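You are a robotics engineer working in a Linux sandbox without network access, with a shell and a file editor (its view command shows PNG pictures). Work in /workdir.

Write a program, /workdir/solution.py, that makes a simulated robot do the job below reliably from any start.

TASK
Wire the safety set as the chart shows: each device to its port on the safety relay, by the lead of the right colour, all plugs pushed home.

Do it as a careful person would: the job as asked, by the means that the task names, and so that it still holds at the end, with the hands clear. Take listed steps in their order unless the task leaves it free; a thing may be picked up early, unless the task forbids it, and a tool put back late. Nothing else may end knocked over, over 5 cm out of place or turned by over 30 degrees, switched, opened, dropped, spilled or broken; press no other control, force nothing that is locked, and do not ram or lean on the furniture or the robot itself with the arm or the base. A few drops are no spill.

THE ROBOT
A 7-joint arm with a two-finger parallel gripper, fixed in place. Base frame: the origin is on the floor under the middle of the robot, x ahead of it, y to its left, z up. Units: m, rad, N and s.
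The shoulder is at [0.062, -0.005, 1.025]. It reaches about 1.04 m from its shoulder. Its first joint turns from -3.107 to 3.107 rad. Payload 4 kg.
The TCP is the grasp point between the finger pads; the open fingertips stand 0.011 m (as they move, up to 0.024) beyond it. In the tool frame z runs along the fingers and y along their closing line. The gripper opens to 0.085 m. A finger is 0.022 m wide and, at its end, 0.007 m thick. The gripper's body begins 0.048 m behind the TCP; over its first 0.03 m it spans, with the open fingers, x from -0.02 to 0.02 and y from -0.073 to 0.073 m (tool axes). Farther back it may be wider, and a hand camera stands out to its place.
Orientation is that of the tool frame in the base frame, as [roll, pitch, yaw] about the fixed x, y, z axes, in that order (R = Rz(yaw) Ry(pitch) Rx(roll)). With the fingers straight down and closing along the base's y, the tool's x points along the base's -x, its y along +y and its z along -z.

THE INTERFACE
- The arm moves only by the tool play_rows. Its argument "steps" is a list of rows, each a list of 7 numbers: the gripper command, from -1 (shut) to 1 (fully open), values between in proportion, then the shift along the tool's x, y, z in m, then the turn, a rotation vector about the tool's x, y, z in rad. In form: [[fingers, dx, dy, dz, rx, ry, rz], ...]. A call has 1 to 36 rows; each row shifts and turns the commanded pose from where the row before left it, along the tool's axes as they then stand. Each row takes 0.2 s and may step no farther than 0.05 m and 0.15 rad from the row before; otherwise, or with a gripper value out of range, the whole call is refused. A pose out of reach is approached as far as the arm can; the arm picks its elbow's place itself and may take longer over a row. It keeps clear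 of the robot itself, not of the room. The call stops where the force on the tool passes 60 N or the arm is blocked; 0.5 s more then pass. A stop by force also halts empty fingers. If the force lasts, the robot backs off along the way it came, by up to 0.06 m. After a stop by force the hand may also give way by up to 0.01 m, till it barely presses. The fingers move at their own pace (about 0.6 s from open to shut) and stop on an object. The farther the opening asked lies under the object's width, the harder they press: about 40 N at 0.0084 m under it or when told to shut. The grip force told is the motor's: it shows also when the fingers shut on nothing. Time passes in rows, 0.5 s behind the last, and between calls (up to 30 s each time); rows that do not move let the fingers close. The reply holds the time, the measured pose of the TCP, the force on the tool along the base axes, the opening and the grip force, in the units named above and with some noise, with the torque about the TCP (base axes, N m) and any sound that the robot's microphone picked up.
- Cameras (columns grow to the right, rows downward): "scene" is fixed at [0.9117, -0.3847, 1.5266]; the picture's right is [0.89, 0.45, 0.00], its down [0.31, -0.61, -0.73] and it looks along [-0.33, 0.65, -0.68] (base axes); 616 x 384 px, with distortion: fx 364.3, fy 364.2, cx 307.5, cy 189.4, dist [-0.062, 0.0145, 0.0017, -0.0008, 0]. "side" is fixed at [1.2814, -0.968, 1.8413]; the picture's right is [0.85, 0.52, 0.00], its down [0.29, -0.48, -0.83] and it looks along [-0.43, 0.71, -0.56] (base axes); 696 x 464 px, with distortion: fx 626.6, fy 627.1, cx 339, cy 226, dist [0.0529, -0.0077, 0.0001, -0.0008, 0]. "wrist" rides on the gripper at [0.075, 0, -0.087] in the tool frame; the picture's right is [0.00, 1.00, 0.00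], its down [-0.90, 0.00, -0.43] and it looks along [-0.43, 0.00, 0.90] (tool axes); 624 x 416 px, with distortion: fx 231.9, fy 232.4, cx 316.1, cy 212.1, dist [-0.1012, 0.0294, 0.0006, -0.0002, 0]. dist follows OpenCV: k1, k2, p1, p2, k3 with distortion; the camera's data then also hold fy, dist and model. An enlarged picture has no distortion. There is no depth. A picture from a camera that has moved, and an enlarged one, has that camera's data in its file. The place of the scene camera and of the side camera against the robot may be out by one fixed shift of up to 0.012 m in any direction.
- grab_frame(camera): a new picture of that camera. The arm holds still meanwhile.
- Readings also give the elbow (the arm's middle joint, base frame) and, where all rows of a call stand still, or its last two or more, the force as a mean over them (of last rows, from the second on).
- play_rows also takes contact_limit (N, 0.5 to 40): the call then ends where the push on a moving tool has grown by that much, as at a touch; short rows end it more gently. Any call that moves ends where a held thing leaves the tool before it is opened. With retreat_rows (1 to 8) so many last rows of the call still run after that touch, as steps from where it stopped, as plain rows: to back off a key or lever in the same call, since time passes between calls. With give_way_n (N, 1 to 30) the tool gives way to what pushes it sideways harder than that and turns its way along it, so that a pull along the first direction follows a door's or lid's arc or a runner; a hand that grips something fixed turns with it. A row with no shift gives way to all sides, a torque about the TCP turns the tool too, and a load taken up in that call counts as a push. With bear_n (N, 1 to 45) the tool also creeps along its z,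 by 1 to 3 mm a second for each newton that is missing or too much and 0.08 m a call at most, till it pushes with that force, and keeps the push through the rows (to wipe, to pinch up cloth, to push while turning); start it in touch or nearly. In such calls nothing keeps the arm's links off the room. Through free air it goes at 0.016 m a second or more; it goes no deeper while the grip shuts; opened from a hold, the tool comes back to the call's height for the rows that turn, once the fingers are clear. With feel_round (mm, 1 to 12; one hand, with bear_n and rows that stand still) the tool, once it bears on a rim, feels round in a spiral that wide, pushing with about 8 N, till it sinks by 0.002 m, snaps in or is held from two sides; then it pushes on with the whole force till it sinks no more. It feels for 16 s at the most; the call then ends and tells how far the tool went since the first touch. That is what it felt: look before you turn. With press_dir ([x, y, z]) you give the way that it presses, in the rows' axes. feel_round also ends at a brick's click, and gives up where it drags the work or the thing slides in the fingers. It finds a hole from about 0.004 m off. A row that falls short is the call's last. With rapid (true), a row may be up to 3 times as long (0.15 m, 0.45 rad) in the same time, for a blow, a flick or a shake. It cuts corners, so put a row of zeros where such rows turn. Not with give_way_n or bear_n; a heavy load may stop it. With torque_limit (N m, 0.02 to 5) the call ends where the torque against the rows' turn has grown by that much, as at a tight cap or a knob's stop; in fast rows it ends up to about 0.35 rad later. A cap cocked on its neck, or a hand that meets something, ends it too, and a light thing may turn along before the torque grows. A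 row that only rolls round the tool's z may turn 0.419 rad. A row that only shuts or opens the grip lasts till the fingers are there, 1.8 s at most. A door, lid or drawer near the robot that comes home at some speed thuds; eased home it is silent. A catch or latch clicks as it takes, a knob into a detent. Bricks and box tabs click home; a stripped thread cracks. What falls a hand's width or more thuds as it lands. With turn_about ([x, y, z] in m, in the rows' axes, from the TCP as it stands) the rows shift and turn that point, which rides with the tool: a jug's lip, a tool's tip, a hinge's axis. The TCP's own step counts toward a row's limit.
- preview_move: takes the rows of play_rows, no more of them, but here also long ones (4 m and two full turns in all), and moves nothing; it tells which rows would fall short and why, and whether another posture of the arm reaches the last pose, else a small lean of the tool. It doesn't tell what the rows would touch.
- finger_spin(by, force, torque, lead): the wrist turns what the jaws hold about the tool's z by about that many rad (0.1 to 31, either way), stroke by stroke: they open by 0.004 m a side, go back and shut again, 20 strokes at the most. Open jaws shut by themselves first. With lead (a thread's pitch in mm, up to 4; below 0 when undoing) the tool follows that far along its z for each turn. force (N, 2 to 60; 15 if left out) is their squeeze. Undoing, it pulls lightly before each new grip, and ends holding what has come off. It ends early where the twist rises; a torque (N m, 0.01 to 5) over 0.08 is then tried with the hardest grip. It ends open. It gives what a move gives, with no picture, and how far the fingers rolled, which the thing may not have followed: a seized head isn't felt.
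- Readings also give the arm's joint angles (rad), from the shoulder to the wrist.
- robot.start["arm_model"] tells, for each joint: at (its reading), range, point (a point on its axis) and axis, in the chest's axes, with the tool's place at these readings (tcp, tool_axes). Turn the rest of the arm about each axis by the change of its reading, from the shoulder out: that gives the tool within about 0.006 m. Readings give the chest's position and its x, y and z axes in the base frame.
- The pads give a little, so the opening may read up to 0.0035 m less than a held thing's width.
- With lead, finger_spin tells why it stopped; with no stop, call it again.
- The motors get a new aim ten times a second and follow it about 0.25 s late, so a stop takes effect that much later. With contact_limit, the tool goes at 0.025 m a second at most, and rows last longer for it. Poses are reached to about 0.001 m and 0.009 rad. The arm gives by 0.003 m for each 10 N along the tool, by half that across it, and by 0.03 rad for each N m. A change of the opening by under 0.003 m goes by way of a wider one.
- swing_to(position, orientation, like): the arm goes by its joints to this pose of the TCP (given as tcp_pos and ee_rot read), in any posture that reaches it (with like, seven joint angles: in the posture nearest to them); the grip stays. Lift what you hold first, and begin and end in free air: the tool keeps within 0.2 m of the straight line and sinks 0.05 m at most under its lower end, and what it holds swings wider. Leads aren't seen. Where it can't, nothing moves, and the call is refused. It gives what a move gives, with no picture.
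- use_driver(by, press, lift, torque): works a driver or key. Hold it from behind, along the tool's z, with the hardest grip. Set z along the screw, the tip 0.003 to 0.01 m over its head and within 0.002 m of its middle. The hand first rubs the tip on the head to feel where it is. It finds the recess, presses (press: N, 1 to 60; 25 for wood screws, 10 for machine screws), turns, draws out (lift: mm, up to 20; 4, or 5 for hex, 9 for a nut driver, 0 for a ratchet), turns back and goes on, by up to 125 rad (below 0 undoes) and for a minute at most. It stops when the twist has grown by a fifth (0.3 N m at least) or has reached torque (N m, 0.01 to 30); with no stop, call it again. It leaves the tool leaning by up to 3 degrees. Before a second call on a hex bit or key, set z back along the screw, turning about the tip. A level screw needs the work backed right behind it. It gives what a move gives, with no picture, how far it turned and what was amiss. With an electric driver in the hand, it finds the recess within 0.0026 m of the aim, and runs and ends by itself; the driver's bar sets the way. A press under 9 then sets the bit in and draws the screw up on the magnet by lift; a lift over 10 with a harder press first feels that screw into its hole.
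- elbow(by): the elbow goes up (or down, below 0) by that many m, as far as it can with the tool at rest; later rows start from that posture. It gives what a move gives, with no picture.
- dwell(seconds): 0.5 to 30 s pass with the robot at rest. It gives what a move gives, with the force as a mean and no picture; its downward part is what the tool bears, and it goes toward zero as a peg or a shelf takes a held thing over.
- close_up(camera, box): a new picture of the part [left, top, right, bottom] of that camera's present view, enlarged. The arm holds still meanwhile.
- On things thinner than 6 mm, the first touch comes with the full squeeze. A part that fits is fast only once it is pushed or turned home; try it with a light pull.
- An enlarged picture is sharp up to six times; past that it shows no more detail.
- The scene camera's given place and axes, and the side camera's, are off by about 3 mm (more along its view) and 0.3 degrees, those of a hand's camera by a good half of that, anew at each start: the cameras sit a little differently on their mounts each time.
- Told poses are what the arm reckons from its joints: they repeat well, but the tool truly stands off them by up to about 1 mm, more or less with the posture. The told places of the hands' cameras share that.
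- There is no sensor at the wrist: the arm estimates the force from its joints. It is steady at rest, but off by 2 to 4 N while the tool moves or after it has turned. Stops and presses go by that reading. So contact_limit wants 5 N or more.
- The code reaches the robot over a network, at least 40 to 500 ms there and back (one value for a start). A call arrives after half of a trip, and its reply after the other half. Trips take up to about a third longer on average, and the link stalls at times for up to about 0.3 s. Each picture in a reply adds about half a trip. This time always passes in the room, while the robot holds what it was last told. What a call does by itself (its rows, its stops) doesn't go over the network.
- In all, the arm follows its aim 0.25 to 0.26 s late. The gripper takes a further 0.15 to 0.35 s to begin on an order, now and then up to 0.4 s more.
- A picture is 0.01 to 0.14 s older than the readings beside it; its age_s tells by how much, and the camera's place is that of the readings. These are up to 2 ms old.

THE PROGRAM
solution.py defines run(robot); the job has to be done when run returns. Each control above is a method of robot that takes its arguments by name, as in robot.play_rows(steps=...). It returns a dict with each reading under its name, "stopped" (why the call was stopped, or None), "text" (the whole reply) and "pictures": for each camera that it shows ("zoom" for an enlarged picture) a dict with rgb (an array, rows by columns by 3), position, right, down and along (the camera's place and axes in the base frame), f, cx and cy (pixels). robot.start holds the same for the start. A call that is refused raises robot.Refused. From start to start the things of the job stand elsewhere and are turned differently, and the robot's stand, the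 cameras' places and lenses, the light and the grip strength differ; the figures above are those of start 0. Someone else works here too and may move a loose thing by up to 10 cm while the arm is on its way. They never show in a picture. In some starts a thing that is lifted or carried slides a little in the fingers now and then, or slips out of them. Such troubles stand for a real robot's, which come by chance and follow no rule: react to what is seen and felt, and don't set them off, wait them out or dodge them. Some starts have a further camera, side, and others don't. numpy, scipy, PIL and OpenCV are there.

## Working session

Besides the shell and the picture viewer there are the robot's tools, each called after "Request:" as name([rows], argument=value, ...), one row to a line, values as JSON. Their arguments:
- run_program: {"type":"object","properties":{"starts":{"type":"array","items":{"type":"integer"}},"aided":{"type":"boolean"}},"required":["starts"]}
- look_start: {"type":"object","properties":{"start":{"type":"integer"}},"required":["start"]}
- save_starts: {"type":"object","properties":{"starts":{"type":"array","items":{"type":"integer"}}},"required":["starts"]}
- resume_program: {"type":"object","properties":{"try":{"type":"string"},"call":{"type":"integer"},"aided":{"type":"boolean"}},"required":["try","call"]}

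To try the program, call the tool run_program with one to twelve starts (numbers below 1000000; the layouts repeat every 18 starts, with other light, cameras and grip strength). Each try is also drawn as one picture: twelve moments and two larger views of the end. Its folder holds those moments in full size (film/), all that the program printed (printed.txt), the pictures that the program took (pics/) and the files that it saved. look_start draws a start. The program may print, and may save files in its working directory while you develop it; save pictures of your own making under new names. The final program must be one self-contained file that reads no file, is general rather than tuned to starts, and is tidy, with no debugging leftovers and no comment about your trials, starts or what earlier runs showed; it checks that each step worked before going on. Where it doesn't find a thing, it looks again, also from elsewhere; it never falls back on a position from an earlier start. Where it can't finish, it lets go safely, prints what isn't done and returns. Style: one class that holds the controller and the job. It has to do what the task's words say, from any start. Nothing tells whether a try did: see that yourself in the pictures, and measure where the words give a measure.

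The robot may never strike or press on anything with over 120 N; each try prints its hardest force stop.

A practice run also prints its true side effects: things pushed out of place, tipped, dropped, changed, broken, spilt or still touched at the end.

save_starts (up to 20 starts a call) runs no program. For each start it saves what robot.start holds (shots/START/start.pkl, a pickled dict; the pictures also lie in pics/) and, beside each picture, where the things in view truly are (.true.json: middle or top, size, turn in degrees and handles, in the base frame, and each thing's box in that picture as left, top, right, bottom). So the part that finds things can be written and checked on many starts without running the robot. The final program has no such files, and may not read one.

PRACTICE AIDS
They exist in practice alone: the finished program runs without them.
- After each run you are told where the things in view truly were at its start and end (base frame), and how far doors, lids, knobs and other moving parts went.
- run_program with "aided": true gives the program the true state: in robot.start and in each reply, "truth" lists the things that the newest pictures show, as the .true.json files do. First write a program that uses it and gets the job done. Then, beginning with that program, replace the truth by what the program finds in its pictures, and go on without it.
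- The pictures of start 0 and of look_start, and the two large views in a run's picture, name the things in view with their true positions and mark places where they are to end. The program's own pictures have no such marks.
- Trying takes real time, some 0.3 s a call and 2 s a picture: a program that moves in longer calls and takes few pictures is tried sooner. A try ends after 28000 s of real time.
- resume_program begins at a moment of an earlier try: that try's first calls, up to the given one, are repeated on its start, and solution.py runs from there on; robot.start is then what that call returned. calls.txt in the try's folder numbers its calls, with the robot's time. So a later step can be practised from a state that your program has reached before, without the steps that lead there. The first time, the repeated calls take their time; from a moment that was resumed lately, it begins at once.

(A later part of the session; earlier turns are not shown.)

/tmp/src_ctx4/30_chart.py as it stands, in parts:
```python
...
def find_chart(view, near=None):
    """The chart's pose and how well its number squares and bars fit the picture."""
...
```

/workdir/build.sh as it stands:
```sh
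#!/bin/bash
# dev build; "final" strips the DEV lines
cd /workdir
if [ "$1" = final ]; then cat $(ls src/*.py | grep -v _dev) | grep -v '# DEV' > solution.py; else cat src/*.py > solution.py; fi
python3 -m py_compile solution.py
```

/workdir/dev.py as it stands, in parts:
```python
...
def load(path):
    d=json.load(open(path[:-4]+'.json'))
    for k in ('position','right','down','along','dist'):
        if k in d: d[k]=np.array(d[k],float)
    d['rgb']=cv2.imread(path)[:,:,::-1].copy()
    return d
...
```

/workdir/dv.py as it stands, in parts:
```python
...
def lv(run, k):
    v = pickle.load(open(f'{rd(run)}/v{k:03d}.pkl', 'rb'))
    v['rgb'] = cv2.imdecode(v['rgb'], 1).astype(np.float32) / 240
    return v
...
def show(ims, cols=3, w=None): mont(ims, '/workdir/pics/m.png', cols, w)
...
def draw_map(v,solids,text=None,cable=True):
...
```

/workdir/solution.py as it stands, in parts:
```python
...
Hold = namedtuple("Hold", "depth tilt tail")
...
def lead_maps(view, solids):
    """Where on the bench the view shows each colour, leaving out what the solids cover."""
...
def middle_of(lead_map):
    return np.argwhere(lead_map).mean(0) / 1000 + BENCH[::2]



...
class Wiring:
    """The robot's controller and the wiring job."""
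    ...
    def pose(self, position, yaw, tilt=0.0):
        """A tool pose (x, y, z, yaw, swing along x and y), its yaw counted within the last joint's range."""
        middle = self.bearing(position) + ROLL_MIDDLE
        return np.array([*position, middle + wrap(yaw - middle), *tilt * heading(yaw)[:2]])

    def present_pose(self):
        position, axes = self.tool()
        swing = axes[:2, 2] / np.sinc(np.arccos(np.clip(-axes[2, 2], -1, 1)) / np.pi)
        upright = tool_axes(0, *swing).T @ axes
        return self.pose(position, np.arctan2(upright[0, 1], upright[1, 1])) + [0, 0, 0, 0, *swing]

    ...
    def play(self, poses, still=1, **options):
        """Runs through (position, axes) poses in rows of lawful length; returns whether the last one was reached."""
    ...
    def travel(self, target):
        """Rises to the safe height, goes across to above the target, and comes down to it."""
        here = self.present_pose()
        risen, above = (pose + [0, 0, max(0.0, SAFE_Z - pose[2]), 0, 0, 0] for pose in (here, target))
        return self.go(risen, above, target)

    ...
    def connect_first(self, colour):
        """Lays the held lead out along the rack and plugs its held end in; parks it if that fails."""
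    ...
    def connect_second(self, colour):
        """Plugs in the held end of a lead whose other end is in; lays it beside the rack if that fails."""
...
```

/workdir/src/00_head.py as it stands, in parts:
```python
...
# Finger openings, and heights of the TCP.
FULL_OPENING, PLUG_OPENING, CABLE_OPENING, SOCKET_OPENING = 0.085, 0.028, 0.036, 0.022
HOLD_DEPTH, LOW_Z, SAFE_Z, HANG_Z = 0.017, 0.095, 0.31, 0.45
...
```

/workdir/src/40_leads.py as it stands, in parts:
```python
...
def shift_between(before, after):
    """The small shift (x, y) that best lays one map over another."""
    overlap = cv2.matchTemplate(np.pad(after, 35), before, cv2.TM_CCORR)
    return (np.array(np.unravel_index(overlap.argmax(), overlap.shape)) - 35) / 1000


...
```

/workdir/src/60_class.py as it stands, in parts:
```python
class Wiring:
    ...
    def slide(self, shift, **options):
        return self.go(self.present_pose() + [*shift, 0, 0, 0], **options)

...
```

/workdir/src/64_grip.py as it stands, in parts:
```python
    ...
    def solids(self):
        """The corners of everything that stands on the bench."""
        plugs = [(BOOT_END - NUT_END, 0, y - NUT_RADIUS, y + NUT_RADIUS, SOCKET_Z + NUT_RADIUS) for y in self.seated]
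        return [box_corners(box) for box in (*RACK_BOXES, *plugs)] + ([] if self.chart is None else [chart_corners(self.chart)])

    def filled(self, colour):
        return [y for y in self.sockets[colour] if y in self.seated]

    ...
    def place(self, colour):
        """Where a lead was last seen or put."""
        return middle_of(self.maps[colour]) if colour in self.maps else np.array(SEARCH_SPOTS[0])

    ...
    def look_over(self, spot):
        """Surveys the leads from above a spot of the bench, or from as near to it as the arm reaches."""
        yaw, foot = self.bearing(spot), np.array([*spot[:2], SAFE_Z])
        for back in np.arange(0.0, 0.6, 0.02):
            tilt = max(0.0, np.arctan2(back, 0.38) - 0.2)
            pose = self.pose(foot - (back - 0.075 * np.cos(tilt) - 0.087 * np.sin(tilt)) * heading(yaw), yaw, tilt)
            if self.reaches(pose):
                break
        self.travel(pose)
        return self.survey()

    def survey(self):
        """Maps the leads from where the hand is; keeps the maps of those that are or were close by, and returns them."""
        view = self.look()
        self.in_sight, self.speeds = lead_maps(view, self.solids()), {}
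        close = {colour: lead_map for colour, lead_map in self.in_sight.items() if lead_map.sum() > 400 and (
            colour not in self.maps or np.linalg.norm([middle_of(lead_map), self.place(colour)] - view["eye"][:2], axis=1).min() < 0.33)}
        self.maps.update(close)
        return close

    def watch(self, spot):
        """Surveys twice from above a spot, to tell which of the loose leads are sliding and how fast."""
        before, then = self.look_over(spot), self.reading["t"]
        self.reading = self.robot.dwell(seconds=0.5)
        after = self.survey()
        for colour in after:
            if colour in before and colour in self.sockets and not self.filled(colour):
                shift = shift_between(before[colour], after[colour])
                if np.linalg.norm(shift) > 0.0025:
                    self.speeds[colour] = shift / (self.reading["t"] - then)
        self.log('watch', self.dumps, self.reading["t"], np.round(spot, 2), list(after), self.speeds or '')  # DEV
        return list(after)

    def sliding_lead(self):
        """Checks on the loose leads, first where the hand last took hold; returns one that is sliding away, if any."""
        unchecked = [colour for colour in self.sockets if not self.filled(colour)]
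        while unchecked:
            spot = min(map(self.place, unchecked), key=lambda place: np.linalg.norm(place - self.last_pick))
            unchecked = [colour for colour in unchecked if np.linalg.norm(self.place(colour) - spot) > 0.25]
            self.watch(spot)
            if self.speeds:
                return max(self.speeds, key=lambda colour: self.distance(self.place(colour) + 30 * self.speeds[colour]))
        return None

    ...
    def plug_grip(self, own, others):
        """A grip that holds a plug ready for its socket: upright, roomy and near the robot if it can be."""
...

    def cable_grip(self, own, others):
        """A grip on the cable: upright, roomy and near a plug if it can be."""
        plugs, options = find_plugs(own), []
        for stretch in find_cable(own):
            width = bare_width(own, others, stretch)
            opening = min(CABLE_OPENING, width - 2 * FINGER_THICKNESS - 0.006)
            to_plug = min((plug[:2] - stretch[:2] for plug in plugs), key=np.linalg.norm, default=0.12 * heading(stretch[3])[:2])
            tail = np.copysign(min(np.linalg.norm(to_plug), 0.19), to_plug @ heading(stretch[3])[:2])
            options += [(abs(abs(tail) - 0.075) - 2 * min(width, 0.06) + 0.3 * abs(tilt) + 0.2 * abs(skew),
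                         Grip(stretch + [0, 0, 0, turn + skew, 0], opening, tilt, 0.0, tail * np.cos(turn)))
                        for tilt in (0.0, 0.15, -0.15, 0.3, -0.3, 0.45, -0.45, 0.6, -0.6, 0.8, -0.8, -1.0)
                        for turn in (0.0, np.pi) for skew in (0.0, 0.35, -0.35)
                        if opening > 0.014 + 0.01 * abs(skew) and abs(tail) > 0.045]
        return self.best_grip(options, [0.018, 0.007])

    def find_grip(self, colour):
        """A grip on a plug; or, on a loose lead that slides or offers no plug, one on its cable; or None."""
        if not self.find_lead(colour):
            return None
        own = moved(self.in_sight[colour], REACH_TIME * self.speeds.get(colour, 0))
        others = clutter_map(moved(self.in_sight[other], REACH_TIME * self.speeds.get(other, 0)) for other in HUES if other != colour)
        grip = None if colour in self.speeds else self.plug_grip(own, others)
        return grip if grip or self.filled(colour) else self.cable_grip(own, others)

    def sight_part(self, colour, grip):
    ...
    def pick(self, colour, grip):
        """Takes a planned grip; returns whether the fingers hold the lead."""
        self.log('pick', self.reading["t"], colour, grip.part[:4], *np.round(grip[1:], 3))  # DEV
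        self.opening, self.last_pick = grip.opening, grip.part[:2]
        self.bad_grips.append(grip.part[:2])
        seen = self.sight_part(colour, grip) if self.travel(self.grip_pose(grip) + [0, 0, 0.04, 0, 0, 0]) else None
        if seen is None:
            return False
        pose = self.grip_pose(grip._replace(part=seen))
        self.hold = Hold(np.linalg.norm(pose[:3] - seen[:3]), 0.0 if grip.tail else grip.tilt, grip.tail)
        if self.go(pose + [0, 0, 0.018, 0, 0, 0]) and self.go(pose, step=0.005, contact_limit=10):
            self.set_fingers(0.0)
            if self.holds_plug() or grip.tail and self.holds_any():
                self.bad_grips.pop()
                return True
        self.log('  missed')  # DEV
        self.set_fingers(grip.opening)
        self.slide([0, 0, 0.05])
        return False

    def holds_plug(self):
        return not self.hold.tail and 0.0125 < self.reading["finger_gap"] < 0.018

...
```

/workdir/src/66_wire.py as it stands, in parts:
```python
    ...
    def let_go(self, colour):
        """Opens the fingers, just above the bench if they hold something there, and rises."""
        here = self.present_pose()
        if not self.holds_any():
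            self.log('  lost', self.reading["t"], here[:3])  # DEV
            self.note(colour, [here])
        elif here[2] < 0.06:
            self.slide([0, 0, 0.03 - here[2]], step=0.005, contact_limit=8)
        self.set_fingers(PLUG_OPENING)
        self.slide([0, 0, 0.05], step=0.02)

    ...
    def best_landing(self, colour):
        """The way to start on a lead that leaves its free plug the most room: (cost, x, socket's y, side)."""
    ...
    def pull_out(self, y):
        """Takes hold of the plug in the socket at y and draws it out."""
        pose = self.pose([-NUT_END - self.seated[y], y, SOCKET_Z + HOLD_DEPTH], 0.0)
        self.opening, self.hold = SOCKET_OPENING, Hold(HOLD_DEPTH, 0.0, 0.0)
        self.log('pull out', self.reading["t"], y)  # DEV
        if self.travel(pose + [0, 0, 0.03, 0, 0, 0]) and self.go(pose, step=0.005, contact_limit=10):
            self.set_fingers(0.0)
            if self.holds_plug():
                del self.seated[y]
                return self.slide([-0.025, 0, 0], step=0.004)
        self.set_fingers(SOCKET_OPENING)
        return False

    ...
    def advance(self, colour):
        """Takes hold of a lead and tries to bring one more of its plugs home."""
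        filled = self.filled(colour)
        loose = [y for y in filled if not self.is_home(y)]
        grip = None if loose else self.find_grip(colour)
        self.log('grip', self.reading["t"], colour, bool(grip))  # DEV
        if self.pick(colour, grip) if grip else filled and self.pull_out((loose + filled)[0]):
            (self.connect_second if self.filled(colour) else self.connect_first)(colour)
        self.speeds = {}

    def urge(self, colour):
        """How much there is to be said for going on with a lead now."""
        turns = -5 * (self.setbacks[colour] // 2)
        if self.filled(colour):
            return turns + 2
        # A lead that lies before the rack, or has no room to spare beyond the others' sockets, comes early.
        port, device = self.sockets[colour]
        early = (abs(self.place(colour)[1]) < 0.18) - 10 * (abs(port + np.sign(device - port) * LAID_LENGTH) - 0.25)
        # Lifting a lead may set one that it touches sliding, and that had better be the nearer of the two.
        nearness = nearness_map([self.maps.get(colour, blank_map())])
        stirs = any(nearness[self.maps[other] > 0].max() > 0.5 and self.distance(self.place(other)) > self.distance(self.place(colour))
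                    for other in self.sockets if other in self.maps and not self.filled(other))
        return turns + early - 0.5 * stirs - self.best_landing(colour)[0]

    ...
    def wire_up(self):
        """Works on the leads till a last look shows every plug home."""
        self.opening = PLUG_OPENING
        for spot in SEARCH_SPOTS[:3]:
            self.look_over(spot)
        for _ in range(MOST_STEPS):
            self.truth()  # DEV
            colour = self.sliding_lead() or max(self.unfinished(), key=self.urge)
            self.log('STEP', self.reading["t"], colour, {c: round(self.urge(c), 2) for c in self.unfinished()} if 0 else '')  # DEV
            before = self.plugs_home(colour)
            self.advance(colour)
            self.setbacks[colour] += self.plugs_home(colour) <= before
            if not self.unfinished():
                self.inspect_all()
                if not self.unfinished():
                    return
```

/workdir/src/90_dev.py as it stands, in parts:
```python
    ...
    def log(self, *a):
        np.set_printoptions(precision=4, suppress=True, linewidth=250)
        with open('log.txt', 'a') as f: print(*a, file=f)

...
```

```bash
cd /workdir && cat > ed.py <<'E'
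def sub(path, old, new):
    path='/workdir/src/'+path
    s=open(path).read(); assert s.count(old)==1, (path, old, s.count(old)); open(path,'w').write(s.replace(old,new))
E
python3 - <<'E'
from ed import sub
w='66_wire.py'
sub(w,"""        elif here[2] < 0.06:
            self.slide""","""        else:
            self.slide""")
sub(w,"turns = -5 * (self.setbacks[colour] // 2)","turns = -5 * (self.setbacks[colour] // 3)")
sub(w,"""            if self.holds_plug():
                del self.seated[y]
                return self.slide([-0.025, 0, 0], step=0.004)
""","""            if self.holds_plug() and self.slide([-0.025, 0, 0], step=0.004):
                del self.seated[y]
                return True
""")
sub(w,"""            (self.connect_second if""","""            self.bad_grips.clear()
            (self.connect_second if""")
sub(w,"""        self.opening = PLUG_OPENING
        for spot in SEARCH""","""        self.opening, self.maps = PLUG_OPENING, {}
        for spot in SEARCH""")
g='64_grip.py'
sub(g,"""                self.bad_grips.pop()
""","")
sub(g,"def cable_grip(self, own, others):","def cable_grip(self, own, others, widest):")
sub(g,"opening = min(CABLE_OPENING, width","opening = min(widest, width")
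sub(g,"""        grip = None if colour in self.speeds else self.plug_grip(own, others)
        return grip if grip or self.filled(colour) else self.cable_grip(own, others)
""","""        if colour in self.speeds:
            return self.cable_grip(own, others, CATCHING_OPENING) or self.cable_grip(own, others, CABLE_OPENING)
        return self.plug_grip(own, others) or (None if self.filled(colour) else self.cable_grip(own, others, CABLE_OPENING))
""")
sub('00_head.py',"FULL_OPENING, PLUG_OPENING, CABLE_OPENING, SOCKET_OPENING = 0.085, 0.028, 0.036, 0.022","FULL_OPENING, CATCHING_OPENING, PLUG_OPENING, CABLE_OPENING, SOCKET_OPENING = 0.085, 0.038, 0.028, 0.022, 0.022")
E
./build.sh; cat > t11.py <<'E'
# offline check of the grip planner and the order on the survey views
from dv import *
import time
SOCK=dict(yellow=(.036,.212),blue=(-.036,.142),red=(.072,-.142),orange=(0.,-.21),green=(-.072,-.278))
class W(Wiring):
    def __init__(s,v,chart):
        s.sh=v['shoulder']; s.chart=chart; s.seated={}; s.bad_grips=[]; s.maps={}; s.sockets=SOCK; s.landings=Counter(); s.setbacks=Counter(); s.speeds={}
    def shoulder(s): return s.sh
    def look(s): return s.v
    def find_lead(s,c): return True
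if __name__=='__main__':
  for run,st in [(12,s) for s in (3,8,12,14,15,17)]:
    w=W(lv((run,st),11),find_chart(lv((run,st),10))[0])
    for k,cols in ((11,('red','blue')),(12,('orange',)),(13,('yellow','green'))):
        w.v=lv((run,st),k); t=time.time(); w.survey(); ts=time.time()-t
        for c in cols:
            f=lambda g: g and (np.round(g.part[[0,1,3]],2).tolist(),round(g.opening,3),g.tilt,g.roll,round(g.tail,2))
            w.speeds={}; t=time.time();g=w.find_grip(c);t1=time.time()-t
            w.speeds={c:np.array([0.03,0])}; h=w.find_grip(c)
            print(st,c,f(g),'| slid .27',f(h),round(ts,1),round(t1,1),round(time.time()-t-t1,1))
    t=time.time();print({c:(round(w.urge(c),2),np.round(w.best_landing(c),2).tolist()) for c in SOCK},round(time.time()-t,1))
E
python3 t11.py | sed 's/np.float64//g'
```

```text
3 red ([0.17, 0.34, 0.18], 0.028, 0.3, 0.0, 0.0) | slid .27 ([0.3, 0.26, 6.27], 0.038, 0.6, 0.0, (-0.12)) 0.4 0.2 0.4
3 blue ([0.06, 0.43, 0.26], 0.028, 0.1, 0.0, 0.0) | slid .27 ([0.26, 0.41, 0.35], 0.038, 0.6, 0.0, (0.08)) 0.4 0.2 0.4
3 orange ([-0.06, 0.14, 1.57], 0.028, 0.0, 0.0, 0.0) | slid .27 None 0.3 0.3 2.9
3 yellow ([-0.04, -0.34, 0.06], 0.028, 0.0, 0.0, 0.0) | slid .27 ([0.1, -0.4, 0.0], 0.038, 0.15, 0.0, (0.14)) 0.4 0.3 0.3
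3 green ([-0.0, -0.58, 5.04], 0.022, 0.3, 0.0, (-0.18)) | slid .27 None 0.4 0.5 1.3
{'yellow': ((-1.11), [0.05, -0.11, 0.21, -1.0]), 'blue': ((-0.34), [0.0, -0.1, -0.04, 1.0]), 'red': ((-0.0), [0.02, -0.1, -0.14, 1.0]), 'orange': ((-0.7), [0.0, -0.1, -0.21, 1.0]), 'green': ((-1.42), [0.0, -0.1, -0.28, 1.0])} 0.2
8 red ([0.11, 0.29, 5.13], 0.022, 0.45, 0.0, (0.08)) | slid .27 ([0.37, 0.29, 2.75], (0.034), -1.0, 0.0, (0.12)) 0.3 0.5 0.3
8 blue ([0.19, 0.4, -0.08], 0.028, 0.3, 0.0, 0.0) | slid .27 ([0.29, 0.46, 0.52], 0.038, 0.6, 0.0, (-0.12)) 0.3 0.2 0.3
8 orange ([-0.08, 0.19, 1.54], 0.028, 0.0, 0.0, 0.0) | slid .27 None 0.3 0.4 8.2
8 yellow ([0.06, -0.4, -2.59], 0.022, 0.0, 0.0, (-0.09)) | slid .27 ([0.28, -0.48, 5.68], 0.038, 0.8, 0.0, (0.17)) 0.4 0.4 0.5
8 green ([0.12, -0.48, -0.14], 0.028, 0.4, 0.0, 0.0) | slid .27 ([0.22, -0.51, 5.61], 0.038, 0.6, 0.0, (0.16)) 0.4 0.2 0.5
{'yellow': ((-1.56), [0.0, -0.1, 0.04, 1.0]), 'blue': ((-0.34), [0.0, -0.1, -0.04, 1.0]), 'red': ((-0.1), [0.12, -0.14, 0.07, -1.0]), 'orange': ((0.3), [0.0, -0.1, -0.21, 1.0]), 'green': ((-1.42), [0.0, -0.1, -0.07, -1.0])} 0.2
12 red ([0.14, 0.36, 0.26], 0.028, 0.4, 0.0, 0.0) | slid .27 ([0.26, 0.32, 0.06], 0.038, 0.8, 0.0, (-0.12)) 0.3 0.2 0.5
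12 blue ([-0.02, 0.41, 0.18], 0.028, 0.1, 0.0, 0.0) | slid .27 ([0.18, 0.39, 0.25], 0.038, 0.6, 0.0, (0.07)) 0.3 0.2 0.3
12 orange ([-0.12, -0.16, -1.77], 0.028, 0.0, 0.0, 0.0) | slid .27 None 0.4 0.3 4.5
12 yellow ([0.08, -0.41, -0.2], 0.028, 0.0, 0.0, 0.0) | slid .27 ([0.2, -0.33, 0.42], 0.038, 0.3, 0.0, (0.16)) 0.3 0.2 0.3
12 green ([0.08, -0.47, 0.09], 0.028, 0.1, 0.0, 0.0) | slid .27 ([0.19, -0.54, 5.96], 0.038, 0.45, 0.0, (0.16)) 0.3 0.2 0.3
{'yellow': ((-1.77), [0.71, -0.09, 0.21, -1.0]), 'blue': ((-0.34), [0.0, -0.1, -0.04, 1.0]), 'red': ((-0.05), [0.07, -0.12, -0.14, 1.0]), 'orange': ((0.3), [0.0, -0.1, -0.21, 1.0]), 'green': ((-1.6), [0.18, -0.14, -0.07, -1.0])} 0.1
14 red ([-0.06, 0.33, 0.6], 0.028, 0.0, 0.0, 0.0) | slid .27 ([0.15, 0.28, -2.91], 0.038, 0.0, 0.0, (-0.08)) 0.3 0.2 0.3
14 blue ([0.02, 0.4, -0.43], 0.028, 0.0, 0.0, 0.0) | slid .27 ([0.15, 0.51, 0.65], 0.038, 0.45, 0.0, (0.17)) 0.3 0.2 0.4
14 orange ([-0.08, -0.16, -1.34], 0.028, 0.0, 0.0, 0.0) | slid .27 ([0.16, -0.03, 5.37], 0.038, 0.0, 0.0, (0.13)) 0.3 0.3 2.8
14 yellow ([0.05, -0.4, 0.12], 0.028, 0.0, 0.0, 0.0) | slid .27 ([0.18, -0.42, -2.7], 0.038, -1.0, 0.0, (-0.14)) 0.4 0.2 1.9
14 green ([-0.05, -0.5, 0.35], 0.028, 0.0, 0.0, 0.0) | slid .27 ([0.13, -0.47, 0.27], 0.038, 0.45, 0.0, (0.08)) 0.4 0.2 0.4
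{'yellow': ((-1.92), [0.36, -0.14, 0.21, -1.0]), 'blue': ((-0.54), [0.2, -0.14, 0.14, -1.0]), 'red': ((-0.01), [0.03, -0.09, -0.14, 1.0]), 'orange': ((-0.5), [0.3, -0.1, -0.21, 1.0]), 'green': ((-1.95), [0.53, -0.09, -0.28, 1.0])} 0.2
15 red ([0.14, 0.29, -0.2], 0.028, 0.1, 0.0, 0.0) | slid .27 ([0.25, 0.36, 0.58], 0.038, 0.6, 0.0, (-0.12)) 0.4 0.3 0.5
15 blue ([0.07, 0.39, -0.6], 0.028, 0.0, 0.0, 0.0) | slid .27 ([0.21, 0.52, 0.65], 0.038, 0.6, 0.0, (0.18)) 0.4 0.2 0.6
15 orange ([-0.12, 0.12, 1.69], 0.028, 0.0, 0.0, 0.0) | slid .27 ([0.18, -0.15, 5.31], 0.038, 0.15, 0.0, (0.12)) 0.4 0.3 0.7
15 yellow ([0.09, -0.37, 0.48], 0.022, 0.6, 0.0, (0.17)) | slid .27 ([0.34, -0.37, 2.59], (0.028), -1.0, 0.0, (0.12)) 0.4 0.7 0.5
15 green ([0.0, -0.47, -0.31], 0.028, 0.2, 0.0, 0.0) | slid .27 ([0.21, -0.44, 5.87], 0.038, 0.6, 0.0, (0.07)) 0.4 0.2 0.4
{'yellow': ((-1.12), [0.06, -0.12, 0.04, 1.0]), 'blue': ((-0.34), [0.0, -0.1, -0.04, 1.0]), 'red': ((-0.48), [0.0, -0.1, -0.14, 1.0]), 'orange': ((-0.7), [0.0, -0.1, -0.21, 1.0]), 'green': ((-1.42), [0.0, -0.1, -0.28, 1.0])} 0.2
17 red ([0.19, 0.3, -0.03], 0.028, 0.0, 0.0, 0.0) | slid .27 ([0.31, 0.3, 6.25], 0.038, 0.3, 0.0, (-0.12)) 0.4 0.2 0.4
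17 blue ([0.18, 0.41, 0.26], 0.028, 0.1, 0.0, 0.0) | slid .27 ([0.29, 0.41, 0.51], 0.038, 0.3, 0.0, (-0.12)) 0.4 0.2 0.3
17 orange ([-0.17, -0.18, -1.85], 0.028, 0.0, 0.0, 0.0) | slid .27 None 0.3 0.3 10.9
17 yellow ([0.17, -0.35, -0.2], 0.028, 0.0, 0.0, 0.0) | slid .27 ([0.32, -0.38, 6.1], 0.038, 0.6, 0.0, (-0.12)) 0.4 0.2 0.4
17 green ([0.12, -0.5, -0.57], 0.028, 0.2, 0.0, 0.0) | slid .27 ([0.26, -0.48, 5.63], 0.038, 0.45, 0.0, (0.11)) 0.4 0.2 0.4
{'yellow': ((-1.06), [0.0, -0.1, 0.04, 1.0]), 'blue': ((-0.34), [0.0, -0.1, -0.04, 1.0]), 'red': ((-0.48), [0.0, -0.1, 0.07, -1.0]), 'orange': ((0.3), [0.0, -0.1, -0.21, 1.0]), 'green': ((-1.42), [0.0, -0.1, -0.07, -1.0])} 0.2
```

```bash
cd /workdir && python3 - <<'E'
from ed import sub
g='64_grip.py'
sub(g,"""        return self.survey()

    def survey(self):
        \"\"\"Maps the leads from where the hand is; keeps the maps of those that are or were close by, and returns them.\"\"\"
        view = self.look()
        self.in_sight, self.speeds = lead_maps(view, self.solids()), {}
""","""        return self.survey(spot)

    def survey(self, spot):
        \"\"\"Maps the leads from where the hand is; keeps and returns the maps of those that are or were near the spot.\"\"\"
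        self.in_sight, self.speeds = lead_maps(self.look(), self.solids()), {}
""")
sub(g,"""np.linalg.norm([middle_of(lead_map), self.place(colour)] - view["eye"][:2], axis=1).min() < 0.33)}""","""np.linalg.norm(np.subtract([middle_of(lead_map), self.place(colour)], spot), axis=1).min() < 0.25)}""")
sub(g,"after = self.survey()","after = self.survey(spot)")
sub(g,"np.linalg.norm(self.place(colour) - spot) > 0.25]","np.linalg.norm(self.place(colour) - spot) > 0.22]")
E
./build.sh; sed -i 's/w.survey()/w.survey({11:(0,.4),12:(-.12,0),13:(0,-.44)}[k])/' t11.py; sed -i 's/w.speeds={c:np.array(\[0.03,0\])}; h=w.find_grip(c)/h=None/' t11.py; python3 t11.py | sed 's/np.float64//g' | grep '^{'
python3 - <<'E'
# dry run of the motion code against a kinematic stand-in, to catch slips in the code
import sys; sys.path.insert(0,'/workdir')
from t11 import *
import solution
class Bot:
    class Refused(Exception): pass
    def __init__(s): s.start=pickle.load(open('/workdir/runs/020_start12/start.pkl','rb')); s.r=dict(s.start,stopped=None,text=''); s.path=[]
    def play_rows(s,steps,**k):
        p=np.array(s.r['tcp_pos'],float); R=Rotation.from_euler('xyz',s.r['ee_rot']).as_matrix()
        for f,*d in steps:
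            assert np.linalg.norm(d[:3])<=.05 and np.linalg.norm(d[3:])<=.15
            p=p+R@d[:3]; R=R@Rotation.from_rotvec(d[3:]).as_matrix(); s.path.append(p)
        s.r=dict(s.r,tcp_pos=p,ee_rot=Rotation.from_matrix(R).as_euler('xyz'),t=s.r['t']+.2*len(steps)+.6,finger_gap=max(.0147,(f+1)*.0425)); return s.r
b=Bot(); w=Wiring(b); v=lv((20,12),11); w.origin,w.axes,w.chart=v['origin'],v['frame'],v['chart']; w.sockets=SOCK
w.trace=lambda *a:print('   ',round(b.r['t'],1),w.present_pose().round(2)); w.log=print
for k,s in ((11,(0,.4)),(12,(0,-.44)),(13,(-.12,0))): w.look=lambda:lv((20,12),k); w.survey(s)
for c,tail,at in (('yellow',0.,[.08,-.41,.03]),('green',-.17,[0,-.55,.03]),('red',.08,[.1,.3,.03])):
    w.travel(w.pose(at,0.2)); w.opening=0.; w.play([]); w.hold=Hold(.017,0.,tail); w.plug_in=lambda *a:False
    t=time.time(); w.connect_first(c); print('cpu',time.time()-t)
w.seated={.036:0.}; w.travel(w.pose([-.1,.35,.03],1.5)); w.opening=0.; w.play([]); w.hold=Hold(.017,0.,0.); w.connect_second('yellow')
E
```

```text
{'yellow': ((-1.11), [0.05, -0.11, 0.21, -1.0]), 'blue': ((-0.34), [0.0, -0.1, -0.04, 1.0]), 'red': ((-0.0), [0.02, -0.1, -0.14, 1.0]), 'orange': ((-0.7), [0.0, -0.1, -0.21, 1.0]), 'green': ((-1.42), [0.0, -0.1, -0.28, 1.0])} 0.2
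{'yellow': ((-1.56), [0.0, -0.1, 0.04, 1.0]), 'blue': ((-0.34), [0.0, -0.1, -0.04, 1.0]), 'red': ((-0.1), [0.12, -0.14, 0.07, -1.0]), 'orange': ((0.3), [0.0, -0.1, -0.21, 1.0]), 'green': ((-1.42), [0.0, -0.1, -0.07, -1.0])} 0.2
{'yellow': ((-1.77), [0.71, -0.09, 0.21, -1.0]), 'blue': ((-0.34), [0.0, -0.1, -0.04, 1.0]), 'red': ((-0.05), [0.07, -0.12, -0.14, 1.0]), 'orange': ((0.3), [0.0, -0.1, -0.21, 1.0]), 'green': ((-1.6), [0.18, -0.14, -0.07, -1.0])} 0.2
{'yellow': ((-1.92), [0.36, -0.14, 0.21, -1.0]), 'blue': ((-0.54), [0.2, -0.14, 0.14, -1.0]), 'red': ((-0.01), [0.03, -0.09, -0.14, 1.0]), 'orange': ((-0.0), [0.3, -0.1, -0.21, 1.0]), 'green': ((-1.92), [0.5, -0.09, -0.28, 1.0])} 0.2
{'yellow': ((-1.12), [0.06, -0.12, 0.04, 1.0]), 'blue': ((-0.34), [0.0, -0.1, -0.04, 1.0]), 'red': ((-0.48), [0.0, -0.1, -0.14, 1.0]), 'orange': ((-0.7), [0.0, -0.1, -0.21, 1.0]), 'green': ((-1.42), [0.0, -0.1, -0.28, 1.0])} 0.2
{'yellow': ((-1.06), [0.0, -0.1, 0.04, 1.0]), 'blue': ((-0.34), [0.0, -0.1, -0.04, 1.0]), 'red': ((-0.48), [0.0, -0.1, 0.07, -1.0]), 'orange': ((0.3), [0.0, -0.1, -0.21, 1.0]), 'green': ((-1.42), [0.0, -0.1, -0.07, -1.0])} 0.1
    6.0 [ 0.08 -0.41  0.03  0.2  -0.    0.  ]
    6.8 [ 0.08 -0.41  0.03  0.2  -0.    0.  ]
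    12.0 [-0.1  -0.41  0.45  0.2   0.1  -0.07]
first 12.0 yellow -0.1 0.036 1.0 0.0
    18.6 [-0.1   0.44  0.39 -1.28  0.23  0.28]
    26.4 [-0.07  0.05  0.12 -0.54 -0.   -0.  ]
    29.0 [-0.06  0.04  0.1  -0.   -0.   -0.  ]
    32.8 [-0.06  0.04  0.45 -0.    0.1   0.03]
park 32.800000000000004 yellow [-0.1  -0.52] 4.71 1.74
    37.8 [-0.1  -0.12  0.39 -1.57  0.    0.  ]
    44.8 [-0.1  -0.52  0.05 -1.57  0.    0.  ]
    46.4 [-0.1  -0.52  0.03 -1.57  0.    0.  ]
    47.8 [-0.1  -0.52  0.03 -1.57  0.    0.  ]
    49.2 [-0.1  -0.52  0.08 -1.57  0.    0.  ]
cpu 0.6061582565307617
    55.6 [ 0.   -0.55  0.03  0.2  -0.    0.  ]
    56.4 [ 0.   -0.55  0.03  0.2   0.    0.  ]
    61.2 [-0.1  -0.55  0.45  0.2   0.19 -0.18]
park 61.20000000000001 green [-0.1   0.41] 2.75 1.13
    69.0 [ 0.11  0.32  0.23 -0.39  0.3   0.19]
    70.0 [ 0.11  0.32  0.23 -0.39  0.3   0.19]
    74.8 [-0.1   0.41  0.05 -0.39 -0.   -0.  ]
    76.6 [-0.1   0.41  0.03 -0.39 -0.   -0.  ]
    78.0 [-0.1   0.41  0.03 -0.39 -0.   -0.  ]
    79.4 [-0.1   0.41  0.08 -0.39 -0.   -0.  ]
cpu 0.58892822265625
    84.2 [0.1  0.3  0.03 0.2  0.15 0.1 ]
    85.0 [0.1  0.3  0.03 0.2  0.15 0.1 ]
    90.2 [-0.1   0.33  0.45  0.2   0.21  0.15]
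park 90.19999999999996 red [-0.1   0.44] 1.57 1.66
    95.4 [-0.1   0.12  0.31  1.57 -0.    0.  ]
    101.4 [-0.1   0.44  0.05  1.57 -0.    0.  ]
    103.0 [-0.1   0.44  0.03  1.57 -0.    0.  ]
    104.4 [-0.1   0.44  0.03  1.57 -0.    0.  ]
    105.8 [-0.1   0.44  0.08  1.57 -0.    0.  ]
cpu 0.5691351890563965
    110.0 [-0.1   0.35  0.03  1.5  -0.    0.  ]
    110.8 [-0.1   0.35  0.03  1.5  -0.    0.  ]
second 110.79999999999991 yellow 0.212
    118.6 [-0.06  0.21  0.09  0.    0.   -0.  ]
    119.4 [-0.06  0.21  0.09  0.    0.   -0.  ]
    127.2 [-0.1   0.34  0.06  1.57 -0.    0.  ]
    128.2 [-0.1   0.34  0.05  1.57 -0.    0.  ]
    130.0 [-0.1   0.34  0.03  1.57 -0.    0.  ]
    131.4 [-0.1   0.34  0.03  1.57 -0.    0.  ]
    132.8 [-0.1   0.34  0.08  1.57 -0.    0.  ]
```

```bash
cd /workdir && python3 - <<'E'
from t11 import *
ims=[]
for st in (3,15):
    w=W(lv((12,st),11),find_chart(lv((12,st),10))[0])
    for k in (11,12,13):
        w.v=lv((12,st),k); w.survey({11:(0,.4),12:(-.12,0),13:(0,-.44)}[k]); print(st,k,{c:(int(m.sum()),middle_of(m).round(2).tolist()) for c,m in w.in_sight.items() if m.any()})
        ims.append(draw_map(w.v,w.solids(),f'{st} {k}',False))
show(ims,3,620)
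E
```

```text
3 11 {'red': (3318, [0.11, 0.3]), 'orange': (329, [-0.06, 0.14]), 'blue': (3226, [-0.01, 0.44])}
3 12 {'red': (1112, [0.05, 0.31]), 'orange': (3511, [-0.06, -0.05]), 'yellow': (3919, [-0.1, -0.37]), 'green': (4325, [0.1, -0.53]), 'blue': (4109, [-0.01, 0.44])}
3 13 {'orange': (744, [-0.06, -0.22]), 'yellow': (2819, [-0.1, -0.37]), 'green': (3044, [0.1, -0.53])}
15 11 {'red': (3301, [0.08, 0.33]), 'blue': (3354, [0.03, 0.46])}
15 12 {'red': (2418, [0.05, 0.34]), 'orange': (3384, [-0.1, -0.07]), 'green': (3765, [-0.06, -0.48]), 'blue': (4112, [0.04, 0.45])}
15 13 {'orange': (676, [-0.07, -0.25]), 'yellow': (1958, [0.12, -0.3]), 'green': (2849, [-0.07, -0.47])}
```

View /workdir/pics/m.png

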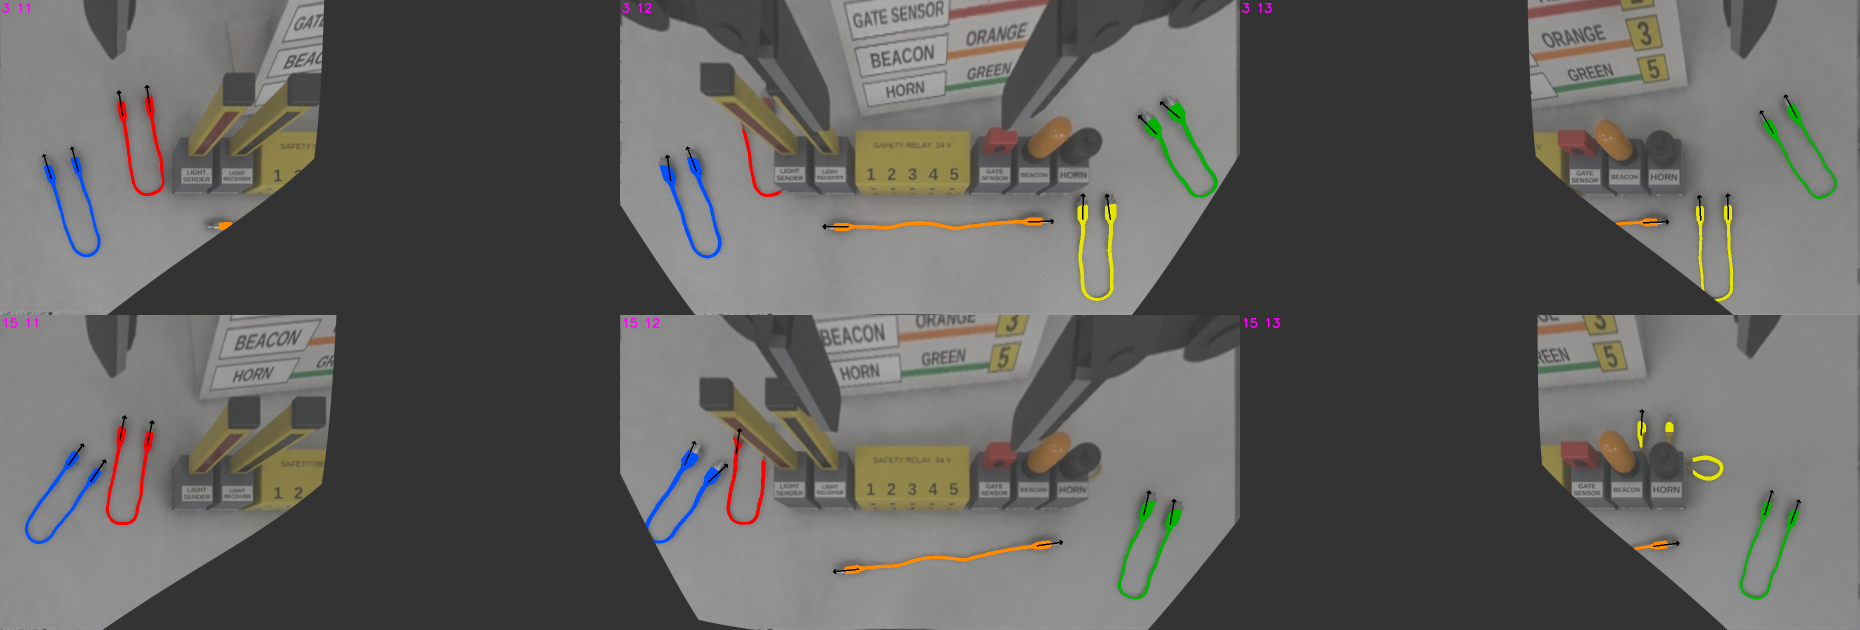

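```bash
cd /workdir && python3 - <<'E'
from ed import sub
g='64_grip.py'
s=open('src/'+g).read()
i=s.index('    def survey('); j=s.index('    def watch(')
s=s[:i]+'''    def survey(self, spot):
        """Maps the leads from where the hand is; keeps and returns the maps of those sought at the spot or seen whole."""
        self.in_sight, self.speeds, kept = lead_maps(self.look(), self.solids()), {}, {}
        for colour, lead_map in self.in_sight.items():
            sought = colour not in self.maps or np.linalg.norm(self.place(colour) - spot) < 0.1
            if lead_map.sum() > 400 if sought else lead_map.sum() > 2500 and np.linalg.norm(middle_of(lead_map) - spot) < 0.3:
                self.maps[colour] = kept[colour] = lead_map
        return kept

'''+s[j:]
open('src/'+g,'w').write(s)
sub(g,"""            spot = min(map(self.place, unchecked), key=lambda place: np.linalg.norm(place - self.last_pick))
            unchecked = [colour for colour in unchecked if np.linalg.norm(self.place(colour) - spot) > 0.22]
            self.watch(spot)
""","""            unchecked.sort(key=lambda colour: np.linalg.norm(self.place(colour) - self.last_pick))
            seen = self.watch(self.place(unchecked[0]))
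            unchecked = [colour for colour in unchecked[1:] if colour not in seen]
""")
sub(g,"for back in np.arange(0.0, 0.6, 0.02):","for back in np.arange(0.06, 0.6, 0.02):")
sub(g,"""        before, then = self.look_over(spot), self.reading["t"]
        self.reading = self.robot.dwell(seconds=0.5)
        after = self.survey(spot)
        for colour in after:
            if colour in before and colour in self.sockets and not self.filled(colour):
                shift = shift_between(before[colour], after[colour])
                if np.linalg.norm(shift) > 0.0025:
                    self.speeds[colour] = shift / (self.reading["t"] - then)
        self.log('watch', self.dumps, self.reading["t"], np.round(spot, 2), list(after), self.speeds or '')  # DEV
        return list(after)
""","""        before, then = self.look_over(spot), self.reading["t"]
        self.reading = self.robot.dwell(seconds=0.5)
        self.survey(spot)
        for colour in before:
            if colour in self.sockets and not self.filled(colour) and self.in_sight[colour].sum() > 400:
                shift = shift_between(before[colour], self.in_sight[colour])
                if np.linalg.norm(shift) > 0.0025:
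                    self.speeds[colour] = shift / (self.reading["t"] - then)
        self.log('watch', self.dumps, self.reading["t"], np.round(spot, 2), list(before), self.speeds or '')  # DEV
        return list(before)
""")
E
./build.sh; python3 t11.py | sed 's/np.float64//g' | grep '^{' | cut -c1-250
```

```text
{'yellow': ((-1.12), [0.06, -0.12, 0.21, -1.0]), 'blue': ((-0.34), [0.0, -0.1, -0.04, 1.0]), 'red': ((-0.07), [0.09, -0.13, -0.14, 1.0]), 'orange': ((0.3), [0.0, -0.1, -0.21, 1.0]), 'green': ((-1.49), [0.07, -0.12, -0.28, 1.0])} 0.2
{'yellow': ((-1.56), [0.0, -0.1, 0.04, 1.0]), 'blue': ((-0.34), [0.0, -0.1, -0.04, 1.0]), 'red': ((-0.1), [0.12, -0.14, 0.07, -1.0]), 'orange': ((0.3), [0.0, -0.1, -0.21, 1.0]), 'green': ((-1.42), [0.0, -0.1, -0.07, -1.0])} 0.2
{'yellow': ((-1.77), [0.71, -0.09, 0.21, -1.0]), 'blue': ((-0.34), [0.0, -0.1, -0.04, 1.0]), 'red': ((-0.05), [0.07, -0.12, -0.14, 1.0]), 'orange': ((0.3), [0.0, -0.1, -0.21, 1.0]), 'green': ((-1.6), [0.18, -0.14, -0.07, -1.0])} 0.2
{'yellow': ((-1.92), [0.36, -0.14, 0.21, -1.0]), 'blue': ((-0.54), [0.2, -0.14, 0.14, -1.0]), 'red': ((-0.01), [0.03, -0.09, -0.14, 1.0]), 'orange': ((-0.5), [0.3, -0.1, -0.21, 1.0]), 'green': ((-1.95), [0.53, -0.09, -0.28, 1.0])} 0.2
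{'yellow': ((-1.12), [0.06, -0.12, 0.04, 1.0]), 'blue': ((-0.34), [0.0, -0.1, -0.04, 1.0]), 'red': ((-0.8), [0.32, -0.13, 0.07, -1.0]), 'orange': ((0.3), [0.0, -0.1, -0.21, 1.0]), 'green': ((-1.42), [0.0, -0.1, -0.07, -1.0])} 0.2
{'yellow': ((-1.06), [0.0, -0.1, 0.04, 1.0]), 'blue': ((-0.34), [0.0, -0.1, -0.04, 1.0]), 'red': ((-0.48), [0.0, -0.1, 0.07, -1.0]), 'orange': ((0.3), [0.0, -0.1, -0.21, 1.0]), 'green': ((-1.42), [0.0, -0.1, -0.07, -1.0])} 0.1
```

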